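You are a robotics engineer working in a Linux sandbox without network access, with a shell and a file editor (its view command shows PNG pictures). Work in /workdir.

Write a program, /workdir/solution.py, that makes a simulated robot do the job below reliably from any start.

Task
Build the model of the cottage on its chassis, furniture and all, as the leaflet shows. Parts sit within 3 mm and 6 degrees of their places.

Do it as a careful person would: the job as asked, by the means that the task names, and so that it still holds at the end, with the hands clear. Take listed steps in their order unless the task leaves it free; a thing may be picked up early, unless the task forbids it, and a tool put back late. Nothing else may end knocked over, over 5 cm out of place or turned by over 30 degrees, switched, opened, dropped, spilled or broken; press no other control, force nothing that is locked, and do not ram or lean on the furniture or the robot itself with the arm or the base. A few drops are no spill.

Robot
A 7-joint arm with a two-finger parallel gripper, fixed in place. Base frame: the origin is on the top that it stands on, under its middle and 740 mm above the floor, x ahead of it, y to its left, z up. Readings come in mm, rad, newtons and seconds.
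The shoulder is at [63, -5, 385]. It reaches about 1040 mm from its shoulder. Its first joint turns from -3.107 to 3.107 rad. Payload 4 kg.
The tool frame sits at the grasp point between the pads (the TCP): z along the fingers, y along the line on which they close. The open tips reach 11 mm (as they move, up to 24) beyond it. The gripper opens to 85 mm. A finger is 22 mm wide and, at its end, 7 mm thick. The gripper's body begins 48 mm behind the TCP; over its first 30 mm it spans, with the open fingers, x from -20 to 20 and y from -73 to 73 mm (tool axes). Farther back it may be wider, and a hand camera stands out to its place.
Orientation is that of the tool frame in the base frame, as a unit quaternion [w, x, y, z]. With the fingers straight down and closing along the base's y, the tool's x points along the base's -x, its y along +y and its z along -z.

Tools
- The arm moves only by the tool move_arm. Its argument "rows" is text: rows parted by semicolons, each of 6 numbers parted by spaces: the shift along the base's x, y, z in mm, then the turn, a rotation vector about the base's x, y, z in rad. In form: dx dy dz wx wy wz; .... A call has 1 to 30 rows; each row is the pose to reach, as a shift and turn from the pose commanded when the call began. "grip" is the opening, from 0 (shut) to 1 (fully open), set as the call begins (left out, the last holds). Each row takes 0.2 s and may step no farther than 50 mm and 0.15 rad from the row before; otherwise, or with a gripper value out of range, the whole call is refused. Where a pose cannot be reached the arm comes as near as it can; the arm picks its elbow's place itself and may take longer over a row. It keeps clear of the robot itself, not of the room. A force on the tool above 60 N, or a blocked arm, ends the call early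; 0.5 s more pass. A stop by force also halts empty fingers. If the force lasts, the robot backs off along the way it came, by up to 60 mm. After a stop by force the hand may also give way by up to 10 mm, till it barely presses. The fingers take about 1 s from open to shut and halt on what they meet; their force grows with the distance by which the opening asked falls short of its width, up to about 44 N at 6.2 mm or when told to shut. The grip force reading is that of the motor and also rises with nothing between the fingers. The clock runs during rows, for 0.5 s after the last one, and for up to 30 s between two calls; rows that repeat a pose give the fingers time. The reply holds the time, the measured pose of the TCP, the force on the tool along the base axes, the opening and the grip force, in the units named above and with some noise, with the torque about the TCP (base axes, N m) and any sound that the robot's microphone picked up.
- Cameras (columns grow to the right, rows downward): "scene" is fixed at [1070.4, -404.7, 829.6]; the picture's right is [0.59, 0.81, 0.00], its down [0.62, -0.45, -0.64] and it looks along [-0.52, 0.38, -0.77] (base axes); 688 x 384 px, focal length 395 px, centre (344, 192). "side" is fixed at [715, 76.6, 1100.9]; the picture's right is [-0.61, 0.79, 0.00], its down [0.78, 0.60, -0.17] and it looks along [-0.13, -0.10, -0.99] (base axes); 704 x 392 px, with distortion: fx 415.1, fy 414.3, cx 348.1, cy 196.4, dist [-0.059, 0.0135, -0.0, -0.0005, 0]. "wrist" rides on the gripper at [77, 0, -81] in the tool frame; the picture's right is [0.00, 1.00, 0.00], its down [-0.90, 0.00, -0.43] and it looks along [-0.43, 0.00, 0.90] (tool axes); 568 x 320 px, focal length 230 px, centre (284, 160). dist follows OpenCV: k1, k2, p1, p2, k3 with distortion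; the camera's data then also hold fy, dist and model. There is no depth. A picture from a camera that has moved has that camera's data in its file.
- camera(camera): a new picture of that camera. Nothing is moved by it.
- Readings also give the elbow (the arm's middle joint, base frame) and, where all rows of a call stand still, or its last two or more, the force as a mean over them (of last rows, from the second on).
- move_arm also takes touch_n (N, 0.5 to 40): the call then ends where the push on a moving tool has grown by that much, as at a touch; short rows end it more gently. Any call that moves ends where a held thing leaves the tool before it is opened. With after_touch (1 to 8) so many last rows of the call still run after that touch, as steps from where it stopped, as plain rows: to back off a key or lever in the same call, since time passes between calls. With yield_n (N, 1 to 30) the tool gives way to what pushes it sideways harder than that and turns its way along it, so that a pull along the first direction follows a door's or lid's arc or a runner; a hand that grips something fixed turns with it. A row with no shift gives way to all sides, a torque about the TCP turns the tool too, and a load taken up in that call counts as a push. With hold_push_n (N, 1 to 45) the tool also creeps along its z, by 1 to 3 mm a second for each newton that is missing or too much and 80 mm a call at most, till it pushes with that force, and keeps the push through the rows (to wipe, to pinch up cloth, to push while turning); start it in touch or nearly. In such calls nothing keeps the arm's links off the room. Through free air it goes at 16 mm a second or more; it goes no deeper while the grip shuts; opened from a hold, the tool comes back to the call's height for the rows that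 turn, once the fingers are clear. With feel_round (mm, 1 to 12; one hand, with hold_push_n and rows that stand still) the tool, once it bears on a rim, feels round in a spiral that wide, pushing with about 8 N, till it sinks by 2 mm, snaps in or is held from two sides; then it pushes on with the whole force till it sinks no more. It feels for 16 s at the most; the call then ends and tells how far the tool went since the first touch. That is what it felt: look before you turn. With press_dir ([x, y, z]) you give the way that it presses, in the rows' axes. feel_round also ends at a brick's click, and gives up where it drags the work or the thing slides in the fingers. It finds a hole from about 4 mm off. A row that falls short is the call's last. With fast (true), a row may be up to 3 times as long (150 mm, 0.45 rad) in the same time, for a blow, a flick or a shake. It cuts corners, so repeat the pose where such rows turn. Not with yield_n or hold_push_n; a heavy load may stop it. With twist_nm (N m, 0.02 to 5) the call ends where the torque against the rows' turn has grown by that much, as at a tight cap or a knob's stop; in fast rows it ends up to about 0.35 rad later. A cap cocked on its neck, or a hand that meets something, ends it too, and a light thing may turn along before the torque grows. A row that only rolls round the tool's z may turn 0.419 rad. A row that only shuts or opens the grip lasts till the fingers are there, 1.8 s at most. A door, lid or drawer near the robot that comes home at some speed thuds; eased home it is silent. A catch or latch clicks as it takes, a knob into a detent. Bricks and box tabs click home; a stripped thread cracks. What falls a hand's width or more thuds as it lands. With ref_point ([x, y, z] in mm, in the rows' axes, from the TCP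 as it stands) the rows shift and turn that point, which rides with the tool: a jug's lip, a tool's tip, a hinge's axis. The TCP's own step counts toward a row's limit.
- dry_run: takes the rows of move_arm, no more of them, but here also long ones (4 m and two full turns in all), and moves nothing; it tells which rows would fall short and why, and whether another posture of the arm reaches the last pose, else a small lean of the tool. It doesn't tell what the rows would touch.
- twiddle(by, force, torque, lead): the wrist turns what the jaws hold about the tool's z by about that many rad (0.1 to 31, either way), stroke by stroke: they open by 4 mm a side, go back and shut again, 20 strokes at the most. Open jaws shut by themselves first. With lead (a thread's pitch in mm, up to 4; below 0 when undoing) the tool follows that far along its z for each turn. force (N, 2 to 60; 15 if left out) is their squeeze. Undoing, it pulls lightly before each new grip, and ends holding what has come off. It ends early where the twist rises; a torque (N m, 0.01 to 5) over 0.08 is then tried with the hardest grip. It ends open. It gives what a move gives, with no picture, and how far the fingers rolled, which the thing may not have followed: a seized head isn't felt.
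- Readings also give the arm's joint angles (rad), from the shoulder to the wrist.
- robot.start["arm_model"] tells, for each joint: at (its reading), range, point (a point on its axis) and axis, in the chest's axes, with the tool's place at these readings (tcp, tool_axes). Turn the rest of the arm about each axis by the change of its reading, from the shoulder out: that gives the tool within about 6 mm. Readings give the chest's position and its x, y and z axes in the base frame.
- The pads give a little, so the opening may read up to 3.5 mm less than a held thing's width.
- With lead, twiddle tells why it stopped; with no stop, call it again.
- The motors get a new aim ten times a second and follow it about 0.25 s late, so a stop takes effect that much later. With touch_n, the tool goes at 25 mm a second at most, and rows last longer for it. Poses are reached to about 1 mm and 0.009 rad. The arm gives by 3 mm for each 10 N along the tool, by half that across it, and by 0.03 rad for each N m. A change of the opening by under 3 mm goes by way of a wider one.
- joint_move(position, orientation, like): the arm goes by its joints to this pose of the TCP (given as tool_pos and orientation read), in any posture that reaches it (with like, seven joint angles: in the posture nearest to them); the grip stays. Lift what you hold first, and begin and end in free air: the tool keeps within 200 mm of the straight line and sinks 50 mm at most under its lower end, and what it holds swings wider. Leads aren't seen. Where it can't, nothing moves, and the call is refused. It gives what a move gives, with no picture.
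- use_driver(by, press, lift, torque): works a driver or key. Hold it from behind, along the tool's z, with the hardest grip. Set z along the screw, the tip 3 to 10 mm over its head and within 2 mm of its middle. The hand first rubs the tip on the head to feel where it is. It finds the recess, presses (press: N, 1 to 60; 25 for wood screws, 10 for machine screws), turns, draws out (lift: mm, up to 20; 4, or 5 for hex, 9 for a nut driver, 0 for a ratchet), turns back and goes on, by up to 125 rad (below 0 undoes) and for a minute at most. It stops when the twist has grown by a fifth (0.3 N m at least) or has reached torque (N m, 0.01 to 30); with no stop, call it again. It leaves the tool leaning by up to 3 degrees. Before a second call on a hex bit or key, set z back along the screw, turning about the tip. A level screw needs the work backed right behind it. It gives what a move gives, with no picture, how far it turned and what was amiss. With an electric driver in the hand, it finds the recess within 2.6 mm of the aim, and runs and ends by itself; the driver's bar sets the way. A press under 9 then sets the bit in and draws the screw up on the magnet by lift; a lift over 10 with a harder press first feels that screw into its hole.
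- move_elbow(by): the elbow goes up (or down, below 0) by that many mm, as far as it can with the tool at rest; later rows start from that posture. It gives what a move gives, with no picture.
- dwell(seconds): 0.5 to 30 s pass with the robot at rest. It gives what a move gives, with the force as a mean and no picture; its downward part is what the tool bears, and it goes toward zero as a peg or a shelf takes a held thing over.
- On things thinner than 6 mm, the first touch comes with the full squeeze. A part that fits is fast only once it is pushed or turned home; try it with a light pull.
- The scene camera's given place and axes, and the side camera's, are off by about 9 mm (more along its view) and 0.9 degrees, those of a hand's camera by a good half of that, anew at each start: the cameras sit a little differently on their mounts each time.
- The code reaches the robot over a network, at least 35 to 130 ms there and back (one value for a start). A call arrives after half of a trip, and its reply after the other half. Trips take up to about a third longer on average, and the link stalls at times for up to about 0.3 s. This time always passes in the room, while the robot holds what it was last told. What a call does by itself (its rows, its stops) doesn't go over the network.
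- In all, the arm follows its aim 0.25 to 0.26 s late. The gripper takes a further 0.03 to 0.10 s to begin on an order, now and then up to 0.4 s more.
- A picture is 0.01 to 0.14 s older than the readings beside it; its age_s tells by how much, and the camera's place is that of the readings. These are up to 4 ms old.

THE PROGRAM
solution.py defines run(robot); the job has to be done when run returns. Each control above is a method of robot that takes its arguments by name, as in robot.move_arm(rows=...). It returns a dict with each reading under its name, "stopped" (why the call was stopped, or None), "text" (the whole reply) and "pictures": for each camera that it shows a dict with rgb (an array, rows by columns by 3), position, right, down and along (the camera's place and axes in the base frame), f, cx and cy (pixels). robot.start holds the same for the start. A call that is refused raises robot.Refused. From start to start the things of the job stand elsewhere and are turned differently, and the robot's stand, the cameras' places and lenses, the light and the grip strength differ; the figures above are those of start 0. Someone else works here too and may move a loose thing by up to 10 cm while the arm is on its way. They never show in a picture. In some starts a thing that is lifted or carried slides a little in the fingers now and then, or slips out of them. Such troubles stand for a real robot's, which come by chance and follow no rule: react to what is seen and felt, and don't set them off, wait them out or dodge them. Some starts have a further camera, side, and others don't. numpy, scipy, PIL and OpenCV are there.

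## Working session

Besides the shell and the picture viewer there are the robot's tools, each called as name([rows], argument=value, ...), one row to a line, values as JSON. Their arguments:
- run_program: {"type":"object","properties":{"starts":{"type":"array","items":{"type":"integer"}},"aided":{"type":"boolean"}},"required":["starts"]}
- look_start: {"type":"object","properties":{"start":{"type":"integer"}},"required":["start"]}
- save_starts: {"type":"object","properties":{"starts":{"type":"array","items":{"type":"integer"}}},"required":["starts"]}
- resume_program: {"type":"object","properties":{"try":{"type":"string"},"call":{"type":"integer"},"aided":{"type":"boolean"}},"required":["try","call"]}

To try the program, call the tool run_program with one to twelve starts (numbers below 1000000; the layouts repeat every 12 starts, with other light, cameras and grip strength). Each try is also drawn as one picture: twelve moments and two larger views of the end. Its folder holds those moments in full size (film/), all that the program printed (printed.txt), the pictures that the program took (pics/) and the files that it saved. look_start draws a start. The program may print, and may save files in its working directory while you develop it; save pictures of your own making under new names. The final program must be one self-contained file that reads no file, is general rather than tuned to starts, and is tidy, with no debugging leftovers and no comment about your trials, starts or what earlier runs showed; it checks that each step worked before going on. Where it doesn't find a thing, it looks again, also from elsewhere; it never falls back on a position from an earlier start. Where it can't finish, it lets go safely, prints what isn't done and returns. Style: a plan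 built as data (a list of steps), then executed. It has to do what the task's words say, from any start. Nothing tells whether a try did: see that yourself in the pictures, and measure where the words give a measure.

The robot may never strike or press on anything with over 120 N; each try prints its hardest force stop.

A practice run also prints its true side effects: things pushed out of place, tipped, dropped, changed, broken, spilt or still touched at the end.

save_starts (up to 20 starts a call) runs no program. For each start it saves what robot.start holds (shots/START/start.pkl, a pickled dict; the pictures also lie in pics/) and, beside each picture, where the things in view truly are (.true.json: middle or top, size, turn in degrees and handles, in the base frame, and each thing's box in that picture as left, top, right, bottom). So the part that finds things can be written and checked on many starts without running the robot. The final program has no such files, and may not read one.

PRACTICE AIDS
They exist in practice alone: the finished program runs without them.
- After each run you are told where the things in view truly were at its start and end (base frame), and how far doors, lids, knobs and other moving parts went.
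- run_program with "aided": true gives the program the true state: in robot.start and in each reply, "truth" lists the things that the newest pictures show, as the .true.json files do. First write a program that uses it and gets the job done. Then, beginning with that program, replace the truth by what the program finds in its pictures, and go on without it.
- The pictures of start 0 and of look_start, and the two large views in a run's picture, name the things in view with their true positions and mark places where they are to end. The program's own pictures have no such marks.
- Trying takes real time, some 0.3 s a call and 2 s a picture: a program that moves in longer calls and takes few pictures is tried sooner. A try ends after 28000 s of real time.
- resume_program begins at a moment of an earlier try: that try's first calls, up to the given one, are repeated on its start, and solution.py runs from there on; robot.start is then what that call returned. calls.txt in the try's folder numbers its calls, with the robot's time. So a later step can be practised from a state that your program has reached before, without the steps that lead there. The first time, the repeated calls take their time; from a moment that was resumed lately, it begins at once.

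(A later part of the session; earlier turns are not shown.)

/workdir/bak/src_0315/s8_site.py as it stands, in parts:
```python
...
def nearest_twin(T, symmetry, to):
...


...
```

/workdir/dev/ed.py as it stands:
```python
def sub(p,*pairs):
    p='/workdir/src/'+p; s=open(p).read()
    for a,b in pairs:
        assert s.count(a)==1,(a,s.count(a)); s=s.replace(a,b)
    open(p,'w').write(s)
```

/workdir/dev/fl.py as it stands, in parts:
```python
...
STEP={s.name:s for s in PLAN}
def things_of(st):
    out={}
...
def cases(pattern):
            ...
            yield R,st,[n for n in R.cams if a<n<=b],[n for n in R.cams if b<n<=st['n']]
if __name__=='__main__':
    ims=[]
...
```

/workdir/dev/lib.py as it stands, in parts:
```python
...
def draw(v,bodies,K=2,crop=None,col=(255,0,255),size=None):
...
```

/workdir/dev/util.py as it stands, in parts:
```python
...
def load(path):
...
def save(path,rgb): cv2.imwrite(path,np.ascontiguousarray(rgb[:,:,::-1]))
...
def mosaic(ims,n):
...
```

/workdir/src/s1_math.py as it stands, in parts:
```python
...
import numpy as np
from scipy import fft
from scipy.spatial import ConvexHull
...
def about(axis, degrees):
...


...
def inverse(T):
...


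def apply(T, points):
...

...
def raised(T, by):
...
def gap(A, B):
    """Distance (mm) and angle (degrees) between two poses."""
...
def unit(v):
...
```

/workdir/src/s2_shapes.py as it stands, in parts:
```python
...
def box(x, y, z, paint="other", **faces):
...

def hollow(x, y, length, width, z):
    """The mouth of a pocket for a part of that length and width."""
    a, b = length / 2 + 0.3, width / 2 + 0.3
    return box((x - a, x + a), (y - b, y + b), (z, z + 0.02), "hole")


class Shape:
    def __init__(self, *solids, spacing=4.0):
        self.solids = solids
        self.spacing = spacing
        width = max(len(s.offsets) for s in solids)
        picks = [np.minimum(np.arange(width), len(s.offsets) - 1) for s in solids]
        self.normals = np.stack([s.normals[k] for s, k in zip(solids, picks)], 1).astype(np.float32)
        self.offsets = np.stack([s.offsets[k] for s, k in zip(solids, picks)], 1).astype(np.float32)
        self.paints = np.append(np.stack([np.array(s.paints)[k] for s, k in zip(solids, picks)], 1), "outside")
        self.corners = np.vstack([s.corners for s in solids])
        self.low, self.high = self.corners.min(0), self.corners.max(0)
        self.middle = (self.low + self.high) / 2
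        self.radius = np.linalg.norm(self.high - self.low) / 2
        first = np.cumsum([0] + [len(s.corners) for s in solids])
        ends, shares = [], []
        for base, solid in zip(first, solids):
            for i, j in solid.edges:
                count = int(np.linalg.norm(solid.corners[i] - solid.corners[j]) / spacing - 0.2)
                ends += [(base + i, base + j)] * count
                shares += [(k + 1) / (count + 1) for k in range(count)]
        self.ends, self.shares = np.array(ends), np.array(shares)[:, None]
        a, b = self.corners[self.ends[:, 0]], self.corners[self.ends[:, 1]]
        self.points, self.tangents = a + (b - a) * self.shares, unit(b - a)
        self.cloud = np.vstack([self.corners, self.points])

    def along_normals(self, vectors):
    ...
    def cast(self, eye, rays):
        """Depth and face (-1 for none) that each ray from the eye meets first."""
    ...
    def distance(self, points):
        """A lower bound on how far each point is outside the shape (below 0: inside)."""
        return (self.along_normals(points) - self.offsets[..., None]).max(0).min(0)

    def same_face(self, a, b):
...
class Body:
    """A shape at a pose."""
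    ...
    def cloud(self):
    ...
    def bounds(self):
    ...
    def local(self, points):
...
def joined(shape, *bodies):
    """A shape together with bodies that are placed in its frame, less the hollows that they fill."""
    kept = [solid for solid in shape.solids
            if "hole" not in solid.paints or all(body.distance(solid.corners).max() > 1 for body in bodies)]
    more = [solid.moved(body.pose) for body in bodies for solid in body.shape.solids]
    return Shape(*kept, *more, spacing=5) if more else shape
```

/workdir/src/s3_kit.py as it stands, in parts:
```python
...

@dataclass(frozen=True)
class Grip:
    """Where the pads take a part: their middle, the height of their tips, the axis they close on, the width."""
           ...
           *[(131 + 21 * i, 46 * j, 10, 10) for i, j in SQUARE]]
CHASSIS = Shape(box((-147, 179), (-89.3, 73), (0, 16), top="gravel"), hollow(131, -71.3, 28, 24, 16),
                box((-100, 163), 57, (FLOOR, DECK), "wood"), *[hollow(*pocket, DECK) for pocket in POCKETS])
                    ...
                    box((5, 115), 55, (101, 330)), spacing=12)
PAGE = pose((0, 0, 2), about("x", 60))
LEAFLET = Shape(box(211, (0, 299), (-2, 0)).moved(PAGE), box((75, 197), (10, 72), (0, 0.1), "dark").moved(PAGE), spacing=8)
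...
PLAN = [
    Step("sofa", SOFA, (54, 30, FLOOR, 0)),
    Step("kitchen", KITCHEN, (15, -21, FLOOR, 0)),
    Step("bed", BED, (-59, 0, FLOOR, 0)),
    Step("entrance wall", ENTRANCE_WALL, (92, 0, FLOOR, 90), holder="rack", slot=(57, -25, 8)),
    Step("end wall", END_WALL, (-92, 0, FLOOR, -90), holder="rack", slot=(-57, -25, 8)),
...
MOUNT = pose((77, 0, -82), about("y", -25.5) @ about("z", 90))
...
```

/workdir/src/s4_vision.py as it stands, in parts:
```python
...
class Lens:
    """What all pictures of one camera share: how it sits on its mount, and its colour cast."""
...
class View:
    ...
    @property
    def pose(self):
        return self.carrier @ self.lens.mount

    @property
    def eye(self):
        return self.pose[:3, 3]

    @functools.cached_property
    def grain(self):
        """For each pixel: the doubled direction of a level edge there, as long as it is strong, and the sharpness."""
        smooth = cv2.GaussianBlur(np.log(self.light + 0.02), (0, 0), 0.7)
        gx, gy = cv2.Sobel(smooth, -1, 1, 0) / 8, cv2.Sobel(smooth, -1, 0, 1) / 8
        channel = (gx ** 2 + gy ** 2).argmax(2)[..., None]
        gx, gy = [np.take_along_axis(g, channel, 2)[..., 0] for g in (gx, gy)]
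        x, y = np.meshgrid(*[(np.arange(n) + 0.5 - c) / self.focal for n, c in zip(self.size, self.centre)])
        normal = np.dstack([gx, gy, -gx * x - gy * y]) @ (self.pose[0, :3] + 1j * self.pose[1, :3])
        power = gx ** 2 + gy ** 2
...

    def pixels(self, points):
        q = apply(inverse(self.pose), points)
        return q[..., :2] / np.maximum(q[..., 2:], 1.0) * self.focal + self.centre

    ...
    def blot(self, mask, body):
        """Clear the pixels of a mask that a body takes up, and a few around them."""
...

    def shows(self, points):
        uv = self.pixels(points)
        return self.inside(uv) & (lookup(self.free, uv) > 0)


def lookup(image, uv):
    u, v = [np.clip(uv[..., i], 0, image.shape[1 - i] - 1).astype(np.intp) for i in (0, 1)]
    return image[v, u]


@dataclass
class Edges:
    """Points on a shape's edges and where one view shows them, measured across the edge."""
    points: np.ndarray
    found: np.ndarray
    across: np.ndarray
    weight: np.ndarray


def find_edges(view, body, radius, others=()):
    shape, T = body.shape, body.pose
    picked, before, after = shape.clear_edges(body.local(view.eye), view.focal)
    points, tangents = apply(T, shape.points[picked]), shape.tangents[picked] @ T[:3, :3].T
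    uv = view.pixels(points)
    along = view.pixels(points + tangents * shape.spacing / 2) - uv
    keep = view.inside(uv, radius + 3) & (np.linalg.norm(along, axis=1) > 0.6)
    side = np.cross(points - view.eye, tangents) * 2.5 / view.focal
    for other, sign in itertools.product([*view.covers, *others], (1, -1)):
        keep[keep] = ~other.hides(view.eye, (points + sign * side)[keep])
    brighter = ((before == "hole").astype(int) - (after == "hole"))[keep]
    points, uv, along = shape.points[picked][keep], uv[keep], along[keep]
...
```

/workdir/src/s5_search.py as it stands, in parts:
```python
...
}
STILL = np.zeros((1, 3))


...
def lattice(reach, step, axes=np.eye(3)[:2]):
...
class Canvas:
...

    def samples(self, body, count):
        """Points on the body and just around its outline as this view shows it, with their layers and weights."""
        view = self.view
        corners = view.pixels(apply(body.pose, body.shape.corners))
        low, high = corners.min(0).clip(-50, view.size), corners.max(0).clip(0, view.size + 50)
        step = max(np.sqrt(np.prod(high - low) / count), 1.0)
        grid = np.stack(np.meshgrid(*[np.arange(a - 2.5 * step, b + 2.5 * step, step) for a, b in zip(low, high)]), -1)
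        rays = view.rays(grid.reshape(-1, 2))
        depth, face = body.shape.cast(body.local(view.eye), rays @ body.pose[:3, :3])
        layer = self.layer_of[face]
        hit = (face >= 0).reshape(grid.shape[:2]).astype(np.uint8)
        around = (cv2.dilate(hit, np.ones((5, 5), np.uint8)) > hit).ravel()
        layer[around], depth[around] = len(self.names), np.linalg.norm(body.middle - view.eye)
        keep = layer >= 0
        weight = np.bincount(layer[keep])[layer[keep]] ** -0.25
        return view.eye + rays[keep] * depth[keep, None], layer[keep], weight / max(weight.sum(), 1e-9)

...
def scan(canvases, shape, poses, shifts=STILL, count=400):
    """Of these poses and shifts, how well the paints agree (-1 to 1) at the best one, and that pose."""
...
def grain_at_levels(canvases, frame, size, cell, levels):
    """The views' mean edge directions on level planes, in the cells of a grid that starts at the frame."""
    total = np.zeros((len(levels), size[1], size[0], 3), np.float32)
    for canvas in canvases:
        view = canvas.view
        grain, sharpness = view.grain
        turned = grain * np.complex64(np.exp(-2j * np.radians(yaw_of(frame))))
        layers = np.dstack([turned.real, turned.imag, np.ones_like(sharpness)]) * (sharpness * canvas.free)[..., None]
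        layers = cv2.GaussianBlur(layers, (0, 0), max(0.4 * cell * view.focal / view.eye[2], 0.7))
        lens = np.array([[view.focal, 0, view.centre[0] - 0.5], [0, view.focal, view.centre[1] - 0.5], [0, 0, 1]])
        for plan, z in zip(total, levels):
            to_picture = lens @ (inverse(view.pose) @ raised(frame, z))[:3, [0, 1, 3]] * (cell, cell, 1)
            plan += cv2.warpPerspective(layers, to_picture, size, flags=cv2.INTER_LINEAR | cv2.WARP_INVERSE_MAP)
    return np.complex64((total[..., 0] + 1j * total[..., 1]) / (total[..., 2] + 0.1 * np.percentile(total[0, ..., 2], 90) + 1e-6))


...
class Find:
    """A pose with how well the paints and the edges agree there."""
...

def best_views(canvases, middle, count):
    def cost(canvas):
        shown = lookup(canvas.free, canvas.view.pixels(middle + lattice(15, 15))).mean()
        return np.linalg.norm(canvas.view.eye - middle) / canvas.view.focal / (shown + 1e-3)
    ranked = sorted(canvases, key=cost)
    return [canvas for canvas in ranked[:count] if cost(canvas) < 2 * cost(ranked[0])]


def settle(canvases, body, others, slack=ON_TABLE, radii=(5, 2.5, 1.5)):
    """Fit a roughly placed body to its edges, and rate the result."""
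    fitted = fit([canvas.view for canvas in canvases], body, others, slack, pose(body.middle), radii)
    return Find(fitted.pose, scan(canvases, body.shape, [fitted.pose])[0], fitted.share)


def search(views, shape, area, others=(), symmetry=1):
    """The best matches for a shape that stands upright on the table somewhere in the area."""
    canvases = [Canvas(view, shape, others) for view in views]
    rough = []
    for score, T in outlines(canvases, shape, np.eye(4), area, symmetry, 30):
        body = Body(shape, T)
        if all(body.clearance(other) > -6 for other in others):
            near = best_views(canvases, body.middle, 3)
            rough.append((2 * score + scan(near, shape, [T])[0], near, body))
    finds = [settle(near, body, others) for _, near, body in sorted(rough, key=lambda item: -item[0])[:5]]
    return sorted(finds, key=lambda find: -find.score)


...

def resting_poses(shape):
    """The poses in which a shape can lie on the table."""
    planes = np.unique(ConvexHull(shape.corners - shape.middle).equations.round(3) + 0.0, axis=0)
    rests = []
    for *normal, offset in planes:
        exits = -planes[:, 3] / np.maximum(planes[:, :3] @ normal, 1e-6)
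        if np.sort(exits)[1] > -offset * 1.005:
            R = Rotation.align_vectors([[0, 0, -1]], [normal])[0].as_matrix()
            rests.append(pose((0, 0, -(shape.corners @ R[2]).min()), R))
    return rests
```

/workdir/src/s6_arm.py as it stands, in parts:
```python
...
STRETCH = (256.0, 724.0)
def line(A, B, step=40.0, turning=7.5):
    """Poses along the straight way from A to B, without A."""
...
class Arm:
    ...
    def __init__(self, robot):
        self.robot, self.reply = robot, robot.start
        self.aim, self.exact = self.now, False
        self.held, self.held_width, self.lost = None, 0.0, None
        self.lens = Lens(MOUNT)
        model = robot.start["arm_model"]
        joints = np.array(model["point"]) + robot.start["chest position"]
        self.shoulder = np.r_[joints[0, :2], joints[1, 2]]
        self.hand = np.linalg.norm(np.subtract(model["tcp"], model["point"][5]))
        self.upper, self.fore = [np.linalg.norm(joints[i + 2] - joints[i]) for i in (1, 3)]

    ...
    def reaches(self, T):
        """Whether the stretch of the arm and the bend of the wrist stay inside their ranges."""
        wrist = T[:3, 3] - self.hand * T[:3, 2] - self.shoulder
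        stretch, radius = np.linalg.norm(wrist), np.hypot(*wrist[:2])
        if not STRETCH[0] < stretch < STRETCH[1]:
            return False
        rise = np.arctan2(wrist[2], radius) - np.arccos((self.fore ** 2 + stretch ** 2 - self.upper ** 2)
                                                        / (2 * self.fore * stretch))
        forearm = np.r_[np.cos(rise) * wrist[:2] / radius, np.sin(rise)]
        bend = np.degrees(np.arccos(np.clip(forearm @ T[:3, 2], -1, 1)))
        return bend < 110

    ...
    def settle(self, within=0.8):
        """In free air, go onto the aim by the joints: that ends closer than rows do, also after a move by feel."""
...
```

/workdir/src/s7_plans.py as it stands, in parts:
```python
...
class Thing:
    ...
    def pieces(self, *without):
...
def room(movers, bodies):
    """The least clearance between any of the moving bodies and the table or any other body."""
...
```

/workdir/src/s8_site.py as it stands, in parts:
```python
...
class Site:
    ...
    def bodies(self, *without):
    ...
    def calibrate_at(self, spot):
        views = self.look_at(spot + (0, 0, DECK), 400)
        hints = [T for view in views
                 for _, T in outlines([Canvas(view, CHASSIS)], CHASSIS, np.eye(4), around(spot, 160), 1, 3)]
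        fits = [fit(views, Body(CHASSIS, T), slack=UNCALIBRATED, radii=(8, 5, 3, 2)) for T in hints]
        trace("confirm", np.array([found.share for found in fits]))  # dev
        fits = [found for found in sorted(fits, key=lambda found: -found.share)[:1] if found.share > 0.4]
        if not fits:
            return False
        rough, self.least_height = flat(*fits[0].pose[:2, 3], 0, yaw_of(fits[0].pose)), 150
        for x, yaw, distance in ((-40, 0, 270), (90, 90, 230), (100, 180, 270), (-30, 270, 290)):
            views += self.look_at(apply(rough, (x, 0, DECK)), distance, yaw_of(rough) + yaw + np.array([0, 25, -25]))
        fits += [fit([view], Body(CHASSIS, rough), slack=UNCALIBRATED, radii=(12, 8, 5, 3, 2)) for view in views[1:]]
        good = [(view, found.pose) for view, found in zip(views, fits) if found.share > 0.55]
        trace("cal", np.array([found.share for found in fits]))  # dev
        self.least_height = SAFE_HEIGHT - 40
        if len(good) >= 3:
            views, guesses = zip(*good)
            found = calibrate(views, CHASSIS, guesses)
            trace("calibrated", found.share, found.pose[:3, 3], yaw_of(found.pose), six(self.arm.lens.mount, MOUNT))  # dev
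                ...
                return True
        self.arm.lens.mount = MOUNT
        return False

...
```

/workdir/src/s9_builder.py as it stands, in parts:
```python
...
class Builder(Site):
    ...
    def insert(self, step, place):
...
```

View /tmp/a.png

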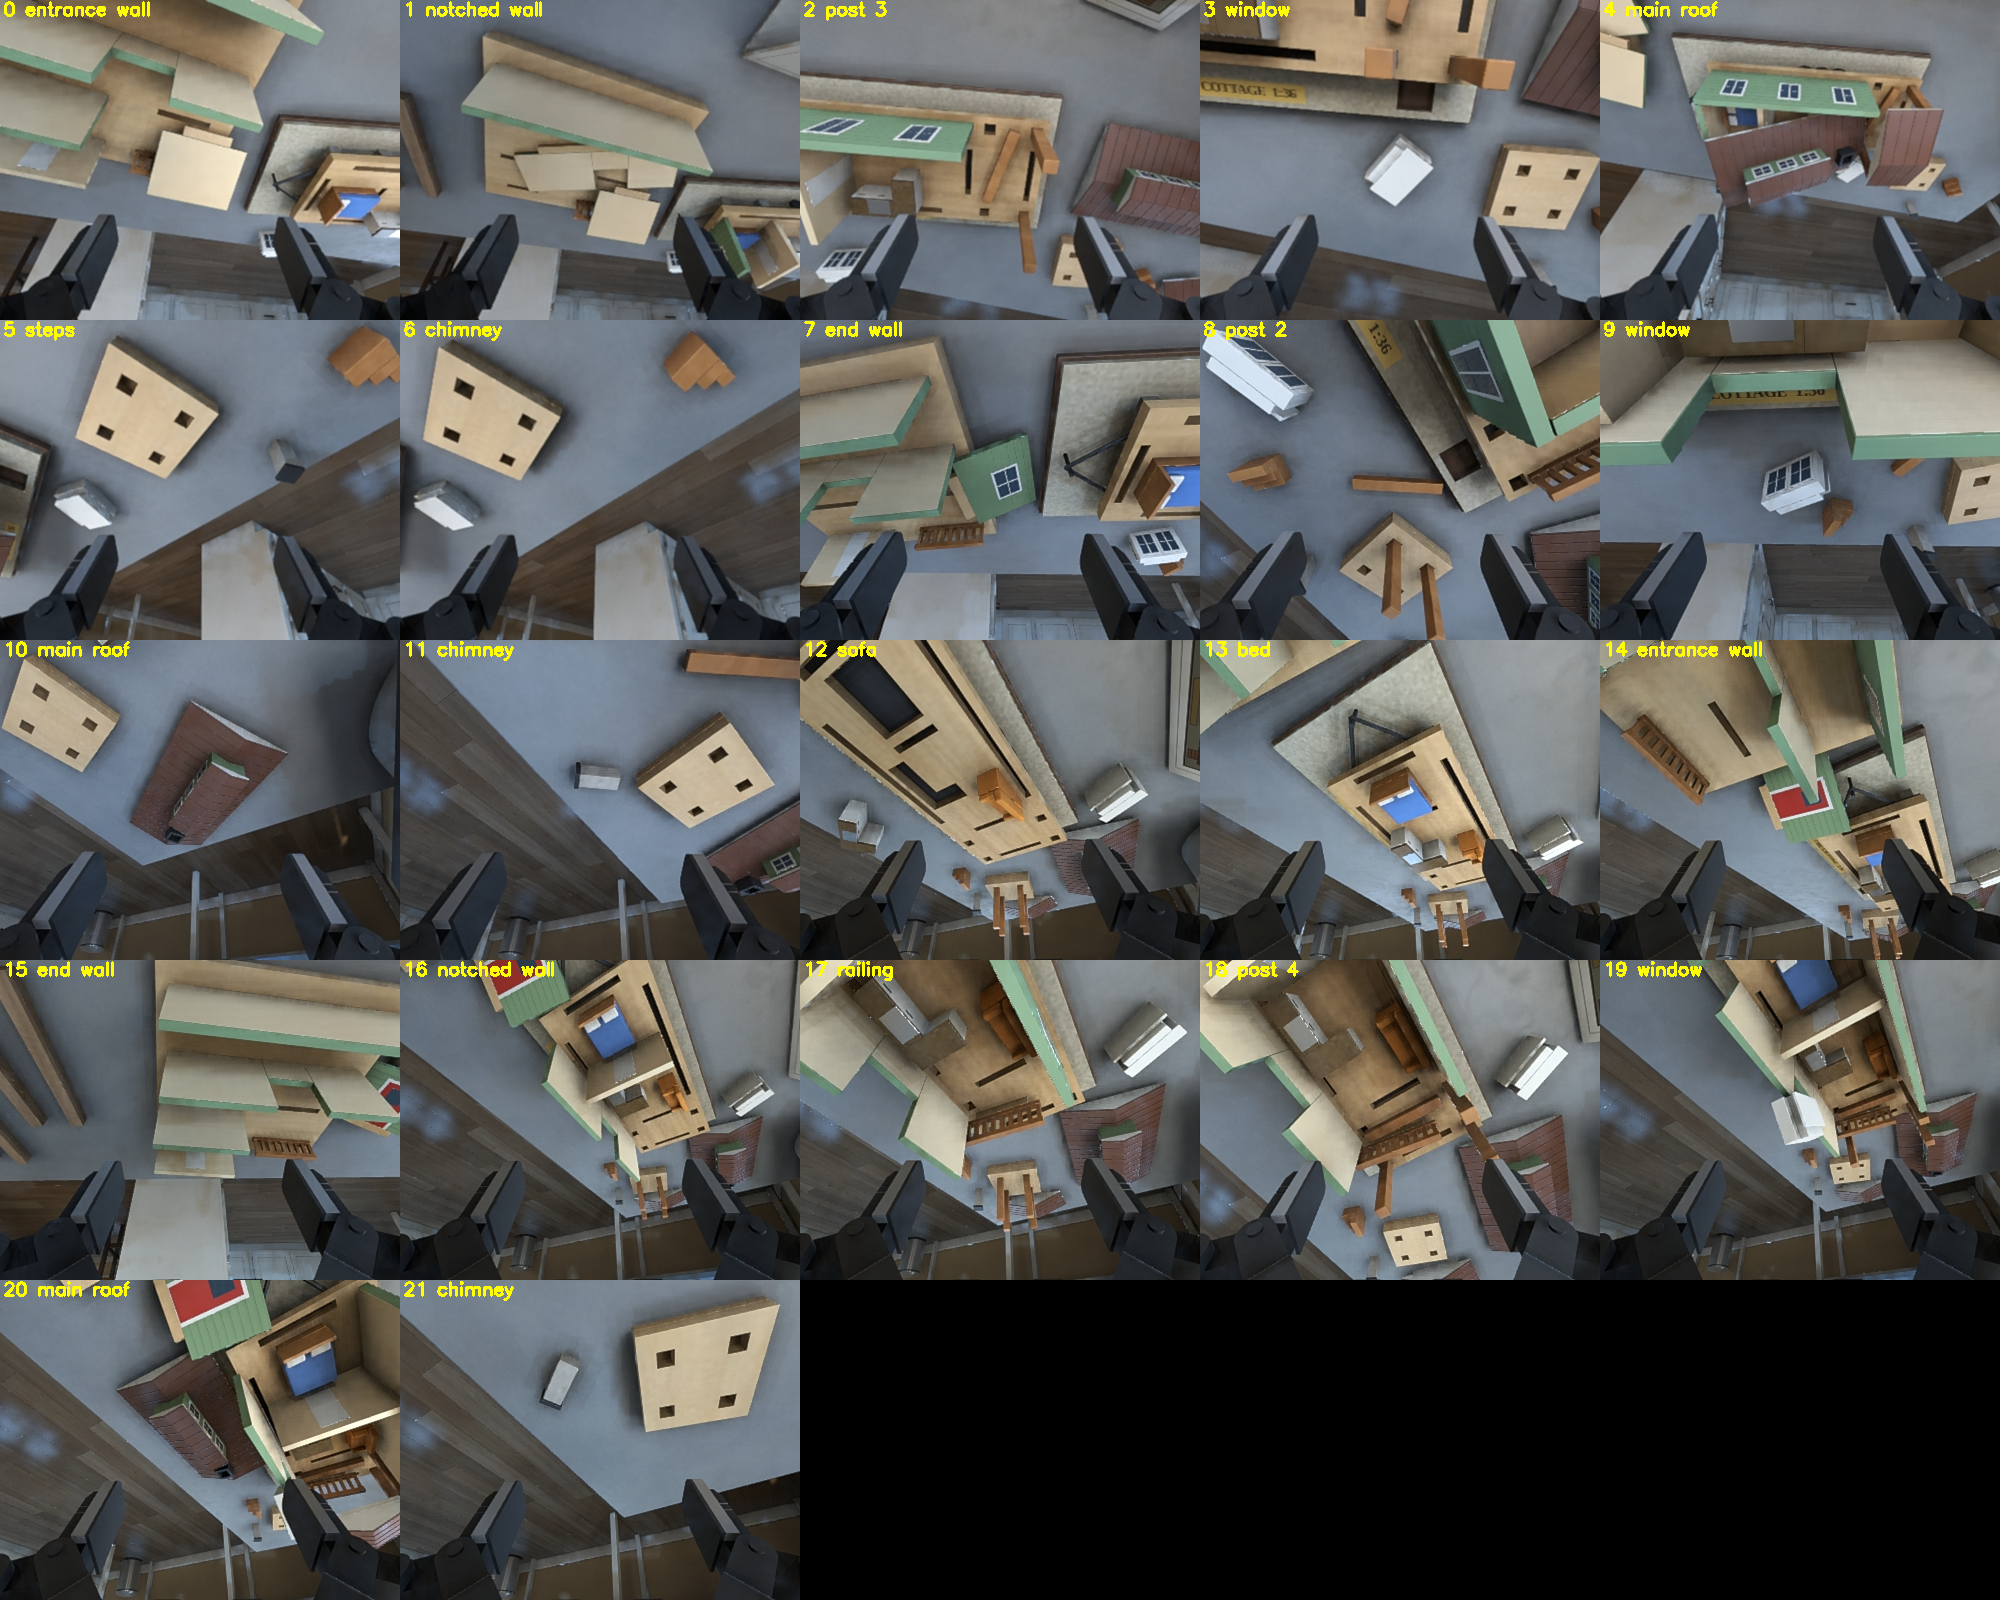

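```bash
cd /workdir; cp -r src bak/src_0410; cat > /tmp/e.py <<'E'
exec(open('/workdir/dev/ed.py').read())
s=open('/workdir/src/s4_vision.py').read()
a=s.index('    @functools.cached_property\n    def grain'); b=s.index('    def pixels')
s=s[:a]+'''    def all_rays(self):
        grid = np.stack(np.meshgrid(*[np.arange(n) + 0.5 for n in self.size]), -1)
        return np.float32(self.rays(grid.reshape(-1, 2)).reshape(*self.free.shape, 3))

    def edge_planes(self):
        """For each pixel: the normal of the plane through the eye and the edge there, and that edge's strength."""
        smooth = cv2.GaussianBlur(np.log(self.light + 0.02), (0, 0), 0.7)
        gx, gy = cv2.Sobel(smooth, -1, 1, 0) / 8, cv2.Sobel(smooth, -1, 0, 1) / 8
        channel = (gx ** 2 + gy ** 2).argmax(2)[..., None]
        gx, gy = [np.take_along_axis(g, channel, 2)[..., 0] for g in (gx, gy)]
        x, y = np.meshgrid(*[(np.arange(n) + 0.5 - c) / self.focal for n, c in zip(self.size, self.centre)])
        power = gx ** 2 + gy ** 2
        return np.float32(unit(np.dstack([gx, gy, -gx * x - gy * y]) @ self.pose[:3, :3].T)), power / (power + 0.07 ** 2)

    @functools.cached_property
    def grain(self):
        """For each pixel: the doubled direction of a level edge there, as long as it is strong, and the sharpness."""
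        normals, strength = self.edge_planes()
        steepness = (-self.all_rays()[..., 2]).clip(0)
        return (np.complex64((unit(normals[..., :2]) @ (1, 1j)) ** 2 * strength),
                np.float32((steepness * self.focal / self.eye[2]) ** 2))

    def warp(self, image, plane, cell, size):
        """An image of this view's pixels, as it falls on a grid of cells in the x-y plane of a pose."""
        lens = np.array([[self.focal, 0, self.centre[0] - 0.5], [0, self.focal, self.centre[1] - 0.5], [0, 0, 1]])
        to_picture = lens @ (inverse(self.pose) @ plane)[:3, [0, 1, 3]] * (cell, cell, 1)
        return cv2.warpPerspective(image, to_picture, size, flags=cv2.INTER_LINEAR | cv2.WARP_INVERSE_MAP)

'''+s[b:]
open('/workdir/src/s4_vision.py','w').write(s)

s=open('/workdir/src/s5_search.py').read()
a=s.index('    def samples(self'); b=s.index('@dataclass\nclass Area')
s=s[:a]+'''    def shows(self, points):
        return lookup(self.free, self.view.pixels(points))

    def judge(self, body):
        """The evidence of the paints on the body and just around it, and the share of it that this view shows."""
        view = self.view
        corners = view.pixels(apply(body.pose, body.shape.corners))
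        low, high = corners.min(0).clip(-50, view.size), corners.max(0).clip(0, view.size + 50)
        step = max(np.sqrt(np.prod(high - low) / 400), 1.0)
        grid = np.stack(np.meshgrid(*[np.arange(a - 2.5 * step, b + 2.5 * step, step) for a, b in zip(low, high)]), -1)
        uv = grid.reshape(-1, 2)
        rays = view.rays(uv)
        depth, face = body.shape.cast(body.local(view.eye), rays @ body.pose[:3, :3])
        layer = self.layer_of[face]
        hit = (face >= 0).reshape(grid.shape[:2]).astype(np.uint8)
        rim = (cv2.dilate(hit, np.ones((5, 5), np.uint8)) > hit).ravel()
        layer[rim], depth[rim] = len(self.names), np.linalg.norm(body.middle - view.eye)
        keep = layer >= 0
        weight = np.bincount(layer[keep])[layer[keep]] ** -0.25
        weight *= self.shows(view.eye + rays[keep] * depth[keep, None]) / max(weight.sum(), 1e-9)
        return lookup(self.layers, uv[keep])[np.arange(len(weight)), layer[keep]] @ weight, weight.sum()


def agreement(canvases, body):
    """How well the paints agree with a body (-1 to 1), and how many times over the views show it."""
    evidence, shown = np.sum([canvas.judge(body) for canvas in canvases] + [(0, 0)], axis=0)
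    return evidence / (shown + 0.3), shown


'''+s[b:]
a=s.index('\n\ndef resting_poses'); s=s[:a]
open('/workdir/src/s5_search.py','w').write(s)
sub('s5_search.py',
('STILL = np.zeros((1, 3))\n',''),
('''        lens = np.array([[view.focal, 0, view.centre[0] - 0.5], [0, view.focal, view.centre[1] - 0.5], [0, 0, 1]])
        for plan, z in zip(total, levels):
            to_picture = lens @ (inverse(view.pose) @ raised(frame, z))[:3, [0, 1, 3]] * (cell, cell, 1)
            plan += cv2.warpPerspective(layers, to_picture, size, flags=cv2.INTER_LINEAR | cv2.WARP_INVERSE_MAP)
''','''        for plan, z in zip(total, levels):
            plan += view.warp(layers, raised(frame, z), cell, size)
'''),
('''def best_views(canvases, middle, count):
    def cost(canvas):
        shown = lookup(canvas.free, canvas.view.pixels(middle + lattice(15, 15))).mean()
        return np.linalg.norm(canvas.view.eye - middle) / canvas.view.focal / (shown + 1e-3)
''','''def best_views(canvases, body, count):
    def cost(canvas):
        return np.linalg.norm(canvas.view.eye - body.middle) / (canvas.shows(body.cloud[::5]).mean() + 1e-3)
'''),
('''    return Find(fitted.pose, scan(canvases, body.shape, [fitted.pose])[0], fitted.share)
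''','''    paints, shown = agreement(canvases, Body(body.shape, fitted.pose))
    return Find(fitted.pose, paints, fitted.share * min(shown / 0.7, 1))
'''),
('''            near = best_views(canvases, body.middle, 3)
            rough.append((2 * score + scan(near, shape, [T])[0], near, body))
''','''            near = best_views(canvases, body, 3)
            rough.append((2 * score + agreement(near, body)[0], near, body))
'''))
sub('s6_arm.py',
('''        self.lens = Lens(MOUNT)
''','''        self.lens, self.out_of_bounds = Lens(MOUNT), []
'''),
('''        if not STRETCH[0] < stretch < STRETCH[1]:
            return False
''','''        if not STRETCH[0] < stretch < STRETCH[1] or any(
                zone.distance(np.array([wrist + self.shoulder]))[0] < 0 for zone in self.out_of_bounds):
            return False
'''),
('"""Whether the stretch of the arm and the bend of the wrist stay inside their ranges."""','"""Whether the stretch of the arm and the place and bend of the wrist stay inside their bounds."""'))
sub('s8_site.py',
('''        for x, yaw, distance in ((-40''','''        self.arm.out_of_bounds = [Body(BEHIND_BENCH, rough)]
        for x, yaw, distance in ((-40'''),
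('''        self.arm.lens.mount = MOUNT
''','''        self.arm.lens.mount, self.arm.out_of_bounds = MOUNT, []
'''))
sub('s3_kit.py',('''PAGE = pose(''','''BEHIND_BENCH = Shape(box(2000, (340, 2000), (0, 2000)), spacing=500)
PAGE = pose('''))
E
python /tmp/e.py
cat > src/s5b_fallen.py <<'E'

# ---------------------------------------------------------------- finding a part that may lie any way up

LOOSE = (5, 5, 5, 8, 8, 8)
QUARTER_TURNS = Rotation.create_group("O").as_matrix()


def products(v, twice=1):
    """The six products of the components of vectors; with twice=2, as they count in a quadratic form."""
    return np.float32(np.concatenate([v * v, twice * v * np.roll(v, 1, -1)], -1))


class DeepCanvas(Canvas):
    """A view as evidence for a shape that may lie on the other bodies, or in front of them."""

    def __init__(self, view, shape, others):
        super().__init__(view, shape)
        rays, faces = view.all_rays(), np.zeros(self.free.shape, np.float32)
        self.depth = np.full(self.free.shape, 1e4, np.float32)
        for n, body in enumerate(others):
            mask = np.ones_like(self.free)
            view.blot(mask, body)
            at = np.nonzero(mask == 0)
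            depth, face = body.shape.cast(body.local(view.eye), rays[at] @ body.pose[:3, :3])
            faces[at] = np.where(depth < self.depth[at], 1000 * n + face + 1, faces[at])
            self.depth[at] = np.minimum(depth, self.depth[at])
        self.foreseen = cv2.morphologyEx(faces, cv2.MORPH_GRADIENT, np.ones((3, 3), np.uint8)) > 0

    def shows(self, points):
        ahead = np.linalg.norm(points - self.view.eye, axis=1) < lookup(self.depth, self.view.pixels(points)) + 3
        return super().shows(points) * ahead

    def new_edges(self, blur):
        """For each pixel, a quadratic form of a direction: 1 along an edge that no other body explains, -1 across it."""
        normals, strength = self.view.edge_planes()
        weight = np.float32(self.free * np.where(self.foreseen, 0.3, 1))[..., None]
        forms = (products(np.cross(self.view.all_rays(), normals)) - products(normals)) * (strength * ~self.foreseen)[..., None]
        return cv2.GaussianBlur(np.dstack([forms * weight, weight]), (0, 0), blur)


class EdgeField:
    """A block of space in cells, each with how well the views agree on an edge through it, for any direction."""

    def __init__(self, canvases, shape, others, spot, reach):
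        self.shape, self.cell = shape, 1.5 + shape.radius / 45
        self.origin = np.r_[spot[:2] - reach, -2 * self.cell]
        count, levels = int(2 * reach / self.cell), int((150 + shape.radius / 2) / self.cell)
        self.places = np.float32(np.indices((levels, count, count))[::-1].transpose(1, 2, 3, 0) * self.cell + self.origin)
        total = np.zeros((levels, count, count, 7), np.float32)
        for canvas in canvases:
            view = canvas.view
            edges = canvas.new_edges(max(0.4 * self.cell * view.focal / np.linalg.norm(view.eye - spot * (1, 1, 0)), 0.6))
            for layer, places in zip(total[:int((view.eye[2] - 60) / self.cell)], self.places):
                found, depth = [view.warp(image, pose(places[0, 0]), self.cell, (count, count)) for image in (edges, canvas.depth)]
                layer += found * (np.linalg.norm(places - np.float32(view.eye), axis=-1) < depth + 3)[..., None]
        self.forms = total[..., :6] / (total[..., 6:] + 0.8)
        self.room = np.min([self.places[..., 2], *[body.distance(self.places.reshape(-1, 3)).reshape(total.shape[:3])
                                                   for body in others]], axis=0)
        self.forms[self.room < -self.cell] = (-0.5, -0.5, -0.5, 0, 0, 0)
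        outer = np.flatnonzero(shape.distance(shape.points) > -0.1)
        picks = outer[np.linspace(0, len(outer) - 1, 70).astype(int)]
        self.points, self.tangents = np.float32(shape.points[picks] - shape.middle), np.float32(shape.tangents[picks])

    def along(self, points, tangents):
        """The mean evidence for sets of points with edges through them in these directions."""
        cells = ((points - np.float32(self.origin)) / self.cell + 0.5).astype(np.intp)
        index = np.ravel_multi_index(np.moveaxis(cells, -1, 0)[::-1], self.room.shape, mode="clip")
        return np.einsum("...k,...k", self.forms.reshape(-1, 6)[index], products(tangents, 2)).mean(-1)

    def rate(self, middles, turns):
        turns = np.float32(turns).swapaxes(-1, -2)
        return self.along(np.float32(middles)[..., None, :] + self.points @ turns, self.tangents @ turns)

    def lines(self, count):
        """Points and directions of the clearest edges that run through free space."""
        strength = np.linalg.norm(self.forms, axis=-1) * (self.room > 2)
        peaks = np.flatnonzero((strength == ndimage.maximum_filter(strength, 3)) & (strength > 0))
        points = self.places.reshape(-1, 3)[peaks[np.argsort(-strength.ravel()[peaks])[:12 * count]]]
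        k = np.arange(900) + 0.5
        ways = np.c_[np.sqrt(1 - (k / 900) ** 2)[:, None] * np.c_[np.cos(2.4 * k), np.sin(2.4 * k)], k / 900]
        steps = np.float32(np.linspace(-1, 1, 11)[:, None] * (3 + self.shape.radius / 3) * ways[:, None])
        scores = np.array([self.along(point + steps, ways[:, None]) for point in points])
        return [(points[i], ways[scores[i].argmax()]) for i in np.argsort(-scores.max(1))[:count]]

    def guesses(self):
        """Middles and turns that lay one of the shape's edges on one of the clearest lines, the best for each line."""
        def onto(way):
            return Rotation.align_vectors([way], [(0, 0, 1)])[0].as_matrix()
        rolls = np.array([about("z", roll) @ about("x", over) for roll in range(0, 360, 10) for over in (0, 180)])
        rolled = np.array([rolls @ onto(tangent).T for tangent in self.tangents]).reshape(-1, 3, 3)
        anchors = np.einsum("nij,nj->ni", rolled, self.points.repeat(len(rolls), 0))
        for point, way in self.lines(60):
            middles, turns = point - anchors @ onto(way).T, onto(way) @ rolled
            best = np.argsort(-self.rate(middles, turns))[:5]
            yield from zip(middles[best], turns[best])

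    def climb(self, guesses):
        """Improve the guesses by small trial steps; gives scores with poses, the best first, without doubles."""
        middles, turns = map(np.array, zip(*guesses))
        each, chance = np.arange(len(middles)), np.random.default_rng(0)
        for size in np.geomspace(2, 0.3, 14) * self.cell:
            steps = chance.normal(size=(30, 6)) * size * (np.arange(30) > 0)[:, None] * (chance.random((30, 6)) < 0.4)
            middles = middles[:, None] + steps[:, :3] @ turns.swapaxes(1, 2)
            turns = turns[:, None] @ Rotation.from_rotvec(1.5 * steps[:, 3:] / self.shape.radius).as_matrix()
            scores = self.rate(middles, turns)
            best = scores.argmax(1)
            middles, turns = middles[each, best], turns[each, best]
        found = []
        for k in np.argsort(-scores.max(1)):
            T = pose(middles[k], turns[k]) @ pose(-self.shape.middle)
            if len(found) < 40 and all(max(gap(T, other)) > 12 for _, other in found):
                found.append((scores[k].max(), T))
        return found


def search_fallen(views, shape, spot, reach, others):
    """The best matches for a shape that lies within reach of a spot, on the table or on the other bodies."""
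    canvases = [DeepCanvas(view, shape, others) for view in views]
    space = EdgeField(canvases, shape, others, spot, reach + shape.radius)

    def settled(guesses):
        rough = []
        for score, T in space.climb(guesses):
            body = Body(shape, T)
            if -6 < room([body], others) < 8:
                near = best_views(canvases, body, 4)
                rough.append((3 * score + agreement(near, body)[0], near, body))
        return [settle(near, body, others, LOOSE) for _, near, body in sorted(rough, key=lambda item: -item[0])[:8]]
    finds = sorted(settled(space.guesses()), key=lambda find: -find.score)
    if finds:
        finds += settled((apply(find.pose, shape.middle), find.pose[:3, :3] @ turn) for find in finds[:2] for turn in QUARTER_TURNS)
    return sorted((find for find in finds if -3 < room([Body(shape, find.pose)], others) < 5), key=lambda find: -find.score)
E
sed -i 's/^from scipy import fft$/from scipy import fft, ndimage/' src/s1_math.py; ls src
cat > dev/ff.py <<'E'
exec(open('/workdir/dev/fl.py').read().split("if __name__")[0])
pat,mode=sys.argv[1:3]; only=eval(sys.argv[3]) if len(sys.argv)>3 else range(99); ims=[]
for k,(R,st,ring,close) in enumerate(cases(pat)):
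    if k not in only: continue
    shape=STEP[st['step']].kind.shape; others=[b for t in things_of(st).values() for b in t.pieces()]; t=st['truth']
    ns=ring if mode=='ring' else ring+close
    if len(ns)<3: ns=ring+close
    V=[R.view(n) for n in ns]; t0=time.time()
    F=search_fallen(V,shape,st['spot'],150,others)
    def d(f): return f'{f.paints*100:.0f}+{f.edges*100:.0f}'+(f' d{np.linalg.norm(apply(f.pose,shape.middle)-t["centre"]):.0f} t{np.degrees(np.arccos(f.pose[2,2]))-t["tilt"]:.0f}' if t else '')
    G=[]
    for f in F:
        if all(max(gap(nearest_twin(f.pose,STEP[st['step']].kind.symmetry,g.pose),g.pose))>10 for g in G): G.append(f)
    print(k,st['step'],len(V),' | '.join(d(f) for f in G[:4]),f'{time.time()-t0:.0f}s',flush=True)
    if F:
        b=Body(shape,F[0].pose); v=R.view(close[0]); im=draw(v,[b],2,crop=Body(Shape(box(shape.radius+10,shape.radius+10,(-10,10))),pose(b.middle)),size=300); cv2.putText(im,str(k),(3,15),0,.6,(255,255,0),2)
        cv2.imwrite(f'/tmp/ff_{k:02d}.png',cv2.copyMakeBorder(im,0,max(300-im.shape[0],0),0,max(300-im.shape[1],0),0)[:300,:300,::-1])
E
(python dev/ff.py 017 ring "range(0,22,2)" > /tmp/o1 2>&1 & python dev/ff.py 017 ring "range(1,22,2)" >/tmp/o2 2>&1; wait); cat /tmp/o1 /tmp/o2 | sort -n
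```

```text
s1_math.py
s2_shapes.py
s3_kit.py
s4_vision.py
s5_search.py
s5b_fallen.py
s6_arm.py
s7_plans.py
s8_site.py
s9_builder.py
0 entrance wall 6 41+76 d1 t-1 | 43+68 d10 t61 | 31+45 d14 t43 | 13+43 d23 t29 14s
1 notched wall 6 41+80 d2 t2 | 27+59 d10 t1 | 31+46 d189 t43 | 15+43 d184 t-46 13s
2 post 3 3 0+86 d170 t-1 | 23+61 d204 t-41 | 23+60 d202 t41 | -1+82 d170 t0 12s
3 window 6 42+84 d2 t6 | 43+79 d1 t-6 | 44+78 d0 t2 | 43+61 d1 t-6 15s
4 main roof 3  7s
5 steps 6 55+76 | 46+51 | 46+47 | 43+27 14s
6 chimney 6 18+28 | 10+34 14s
7 end wall 6 16+81 d0 t-1 | 10+46 d11 t-18 | 8+32 d8 t-25 | -5+41 d16 t-29 14s
8 post 2 4 57+85 d0 t0 | 57+85 d0 t-0 | 58+57 d0 t-0 | 39+49 d3 t0 14s
9 window 6 47+90 d0 t0 | 48+75 d1 t177 | 46+71 d2 t5 | 50+66 d2 t176 17s
10 main roof 6 47+67 d0 t0 | 40+50 d1 t0 | 34+40 d12 t0 | 34+28 d18 t15 13s
11 chimney 6 -27+46 | -19+37 | -6+23 18s
12 sofa 3 -8+61 d193 t106 | -7+55 d189 t88 | -3+48 d188 t105 | -6+47 d189 t86 17s
13 bed 3 -27+35 d234 t137 | -29+36 d271 t67 | -23+29 d17 t174 | -26+32 d215 t129 16s
14 entrance wall 3 4+34 d90 t81 | -2+37 d60 t-42 | -16+40 d57 t-47 | -11+31 d91 t-74 16s
15 end wall 5 -3+59 d147 t146 | -3+56 d145 t146 | -13+59 d142 t146 | -15+59 d146 t146 14s
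16 notched wall 5  12s
17 railing 3 53+53 d244 t112 | 47+47 d231 t112 | 40+45 d202 t109 | 48+34 d255 t110 12s
18 post 4 4 11+44 d123 t-1 | 10+43 d124 t1 | 10+38 d125 t-1 | 6+38 d138 t-1 14s
19 window 3 53+34 d198 t54 | 14+32 d197 t20 | 4+41 d118 t112 | 4+39 d115 t113 12s
20 main roof 6 19+64 d1 t-1 | 12+48 d2 t-1 | 6+26 d9 t128 | 5+21 d5 t153 12s
21 chimney 6 4+83 | -7+72 12s
```

```bash
cd /workdir; cat > /tmp/e.py <<'E'
exec(open('/workdir/dev/ed.py').read())
sub('s2_shapes.py',
('''def hollow(x, y, length, width, z):
    """The mouth of a pocket for a part of that length and width."""
    a, b = length / 2 + 0.3, width / 2 + 0.3
    return box((x - a, x + a), (y - b, y + b), (z, z + 0.02), "hole")
''','''def hollow(x, y, length, width, z, depth=10):
    """A pocket for a part of that length and width; only its mouth shows."""
    a, b = length / 2 + 0.3, width / 2 + 0.3
    pocket = box((x - a, x + a), (y - b, y + b), (z - depth, z + 0.02), "hole")
    pocket.edges = [edge for edge in pocket.edges if pocket.corners[list(edge), 2].min() > z]
    return pocket
'''),
('''        self.corners = np.vstack([s.corners for s in solids])
        self.low''','''        self.pockets = np.array([set(s.paints) == {"hole"} for s in solids])
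        self.corners = np.vstack([s.corners for s in solids])
        self.low'''),
('''        return (self.along_normals(points) - self.offsets[..., None]).max(0).min(0)
''','''        each = (self.along_normals(points) - self.offsets[..., None]).max(0)
        return np.maximum(each[~self.pockets].min(0), -each[self.pockets].min(0, initial=np.inf))
'''),
('''    kept = [solid for solid in shape.solids
            if "hole" not in solid.paints or all(''','''    kept = [solid for solid, pocket in zip(shape.solids, shape.pockets)
            if not pocket or all('''))
sub('s3_kit.py',('hollow(131, -71.3, 28, 24, 16)','hollow(131, -71.3, 28, 24, 16, 7)'))
E
python /tmp/e.py
cat > dev/ff.py <<'E'
exec(open('/workdir/dev/fl.py').read().split("if __name__")[0])
pat,mode=sys.argv[1:3]; only=eval(sys.argv[3]) if len(sys.argv)>3 else range(99); ims=[]
os.makedirs('/workdir/dev/found',exist_ok=True)
def found(run): return {os.path.basename(p)[len(run)+1:-4]:np.load(p) for p in glob.glob(f'/workdir/dev/found/{run}_*.npy')}
order=[s.name for s in PLAN]
for k,(R,st,ring,close) in enumerate(cases(pat)):
    if k not in only: continue
    shape=STEP[st['step']].kind.shape; others=[b for t in things_of(st).values() for b in t.pieces()]; t=st['truth']
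    others+=[Body(STEP[n].kind.shape,T) for n,T in found(R.name).items() if order.index(n)<order.index(st['step'])]
    ns=ring if mode=='ring' else ring+close
    if len(ns)<3: ns=ring+close
    V=[R.view(n) for n in ns]; t0=time.time()
    F=search_fallen(V,shape,st['spot'],150,others)
    def d(f): return f'{f.paints*100:.0f}+{f.edges*100:.0f}'+(f' d{np.linalg.norm(apply(f.pose,shape.middle)-t["centre"]):.0f} t{np.degrees(np.arccos(f.pose[2,2]))-t["tilt"]:.0f}' if t else '')
    G=[]
    for f in F:
        if all(max(gap(nearest_twin(f.pose,STEP[st['step']].kind.symmetry,g.pose),g.pose))>10 for g in G): G.append(f)
    print(k,st['step'],len(V),' | '.join(d(f) for f in G[:4]),f'{time.time()-t0:.0f}s',flush=True)
    if F:
        if t and np.linalg.norm(apply(F[0].pose,shape.middle)-t["centre"])<4: np.save(f'/workdir/dev/found/{R.name}_{st["step"]}.npy',F[0].pose)
        b=Body(shape,F[0].pose); v=min(V,key=lambda v:np.linalg.norm(v.pixels(b.middle)-(284,130))); im=draw(v,[b],2,crop=Body(Shape(box(shape.radius+10,shape.radius+10,(-10,10))),pose(b.middle)),size=300); cv2.putText(im,str(k),(3,15),0,.6,(255,255,0),2)
        cv2.imwrite(f'/tmp/ff_{k:02d}.png',cv2.copyMakeBorder(im,0,max(300-im.shape[0],0),0,max(300-im.shape[1],0),0)[:300,:300,::-1])
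E
cat > dev/fm.py <<'E'
import glob,cv2,sys
sys.path.insert(0,'/workdir/dev')
from util import save,mosaic
save('/tmp/a.png',mosaic([cv2.imread(p)[...,::-1] for p in sorted(glob.glob('/tmp/ff_*.png'))],6))
E
rm -f /tmp/ff_*; (python dev/ff.py 017 ring "range(0,12)" > /tmp/o1 2>&1 & python dev/ff.py 017 ring "range(12,22)" >/tmp/o2 2>&1; wait); cat /tmp/o1 /tmp/o2 | sort -n; python dev/fm.py
```

```text
0 entrance wall 6 41+76 d1 t-1 | 43+68 d10 t61 | 31+45 d14 t43 | 13+43 d23 t29 16s
1 notched wall 6 42+80 d2 t2 | 29+65 d10 t1 | 31+46 d189 t43 | 15+43 d184 t-46 12s
2 post 3 3 0+86 d170 t-1 | 23+61 d204 t-41 | 23+60 d202 t41 | -1+82 d170 t0 13s
3 window 6 42+84 d2 t6 | 43+79 d1 t-6 | 44+78 d0 t2 | 43+61 d1 t-6 16s
4 main roof 3 21+21 d381 t55 | 11+11 d401 t59 | 2+15 d138 t83 | -3+10 d381 t61 10s
5 steps 6 55+76 | 48+49 | 42+51 | 43+27 17s
6 chimney 6 14+34 | 17+29 | 18+23 16s
7 end wall 6 16+81 d0 t-1 | 10+46 d11 t-18 | 8+32 d8 t-25 | -5+41 d16 t-29 13s
8 post 2 4 57+85 d0 t0 | 57+85 d0 t-0 | 58+57 d0 t-0 | 39+49 d3 t0 13s
9 window 6 47+90 d0 t0 | 48+75 d1 t177 | 46+71 d2 t5 | 50+66 d2 t176 22s
10 main roof 6 47+66 d1 t0 | 40+52 d1 t0 | 40+32 d12 t12 | 35+30 d15 t15 19s
11 chimney 6 3+86 | -1+74 | 12+38 22s
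12 sofa 3 -8+61 d193 t106 | -7+55 d189 t88 | -3+48 d188 t105 | -6+47 d189 t86 14s
13 bed 3 16+66 d0 t3 | -11+37 d2 t9 | -11+36 d5 t21 | -27+35 d234 t137 13s
14 entrance wall 3 4+34 d90 t81 | -3+39 d58 t-41 | 1+33 d55 t48 | -11+31 d91 t-74 10s
15 end wall 5 -3+59 d147 t146 | -3+56 d145 t146 | -13+59 d142 t146 | -15+59 d146 t146 11s
16 notched wall 5  9s
17 railing 3 53+53 d244 t112 | 47+47 d231 t112 | 40+45 d202 t109 | 48+34 d255 t110 12s
18 post 4 4 11+44 d123 t-1 | 10+43 d124 t1 | 10+38 d125 t-1 | 6+38 d138 t-1 13s
19 window 3 53+34 d198 t54 | 14+32 d197 t20 | 4+41 d118 t112 | 4+39 d115 t113 13s
20 main roof 6 19+64 d1 t-1 | 12+50 d2 t-1 | -7+22 d18 t165 | -19+16 d44 t77 13s
21 chimney 6 4+83 | -7+72 14s
```

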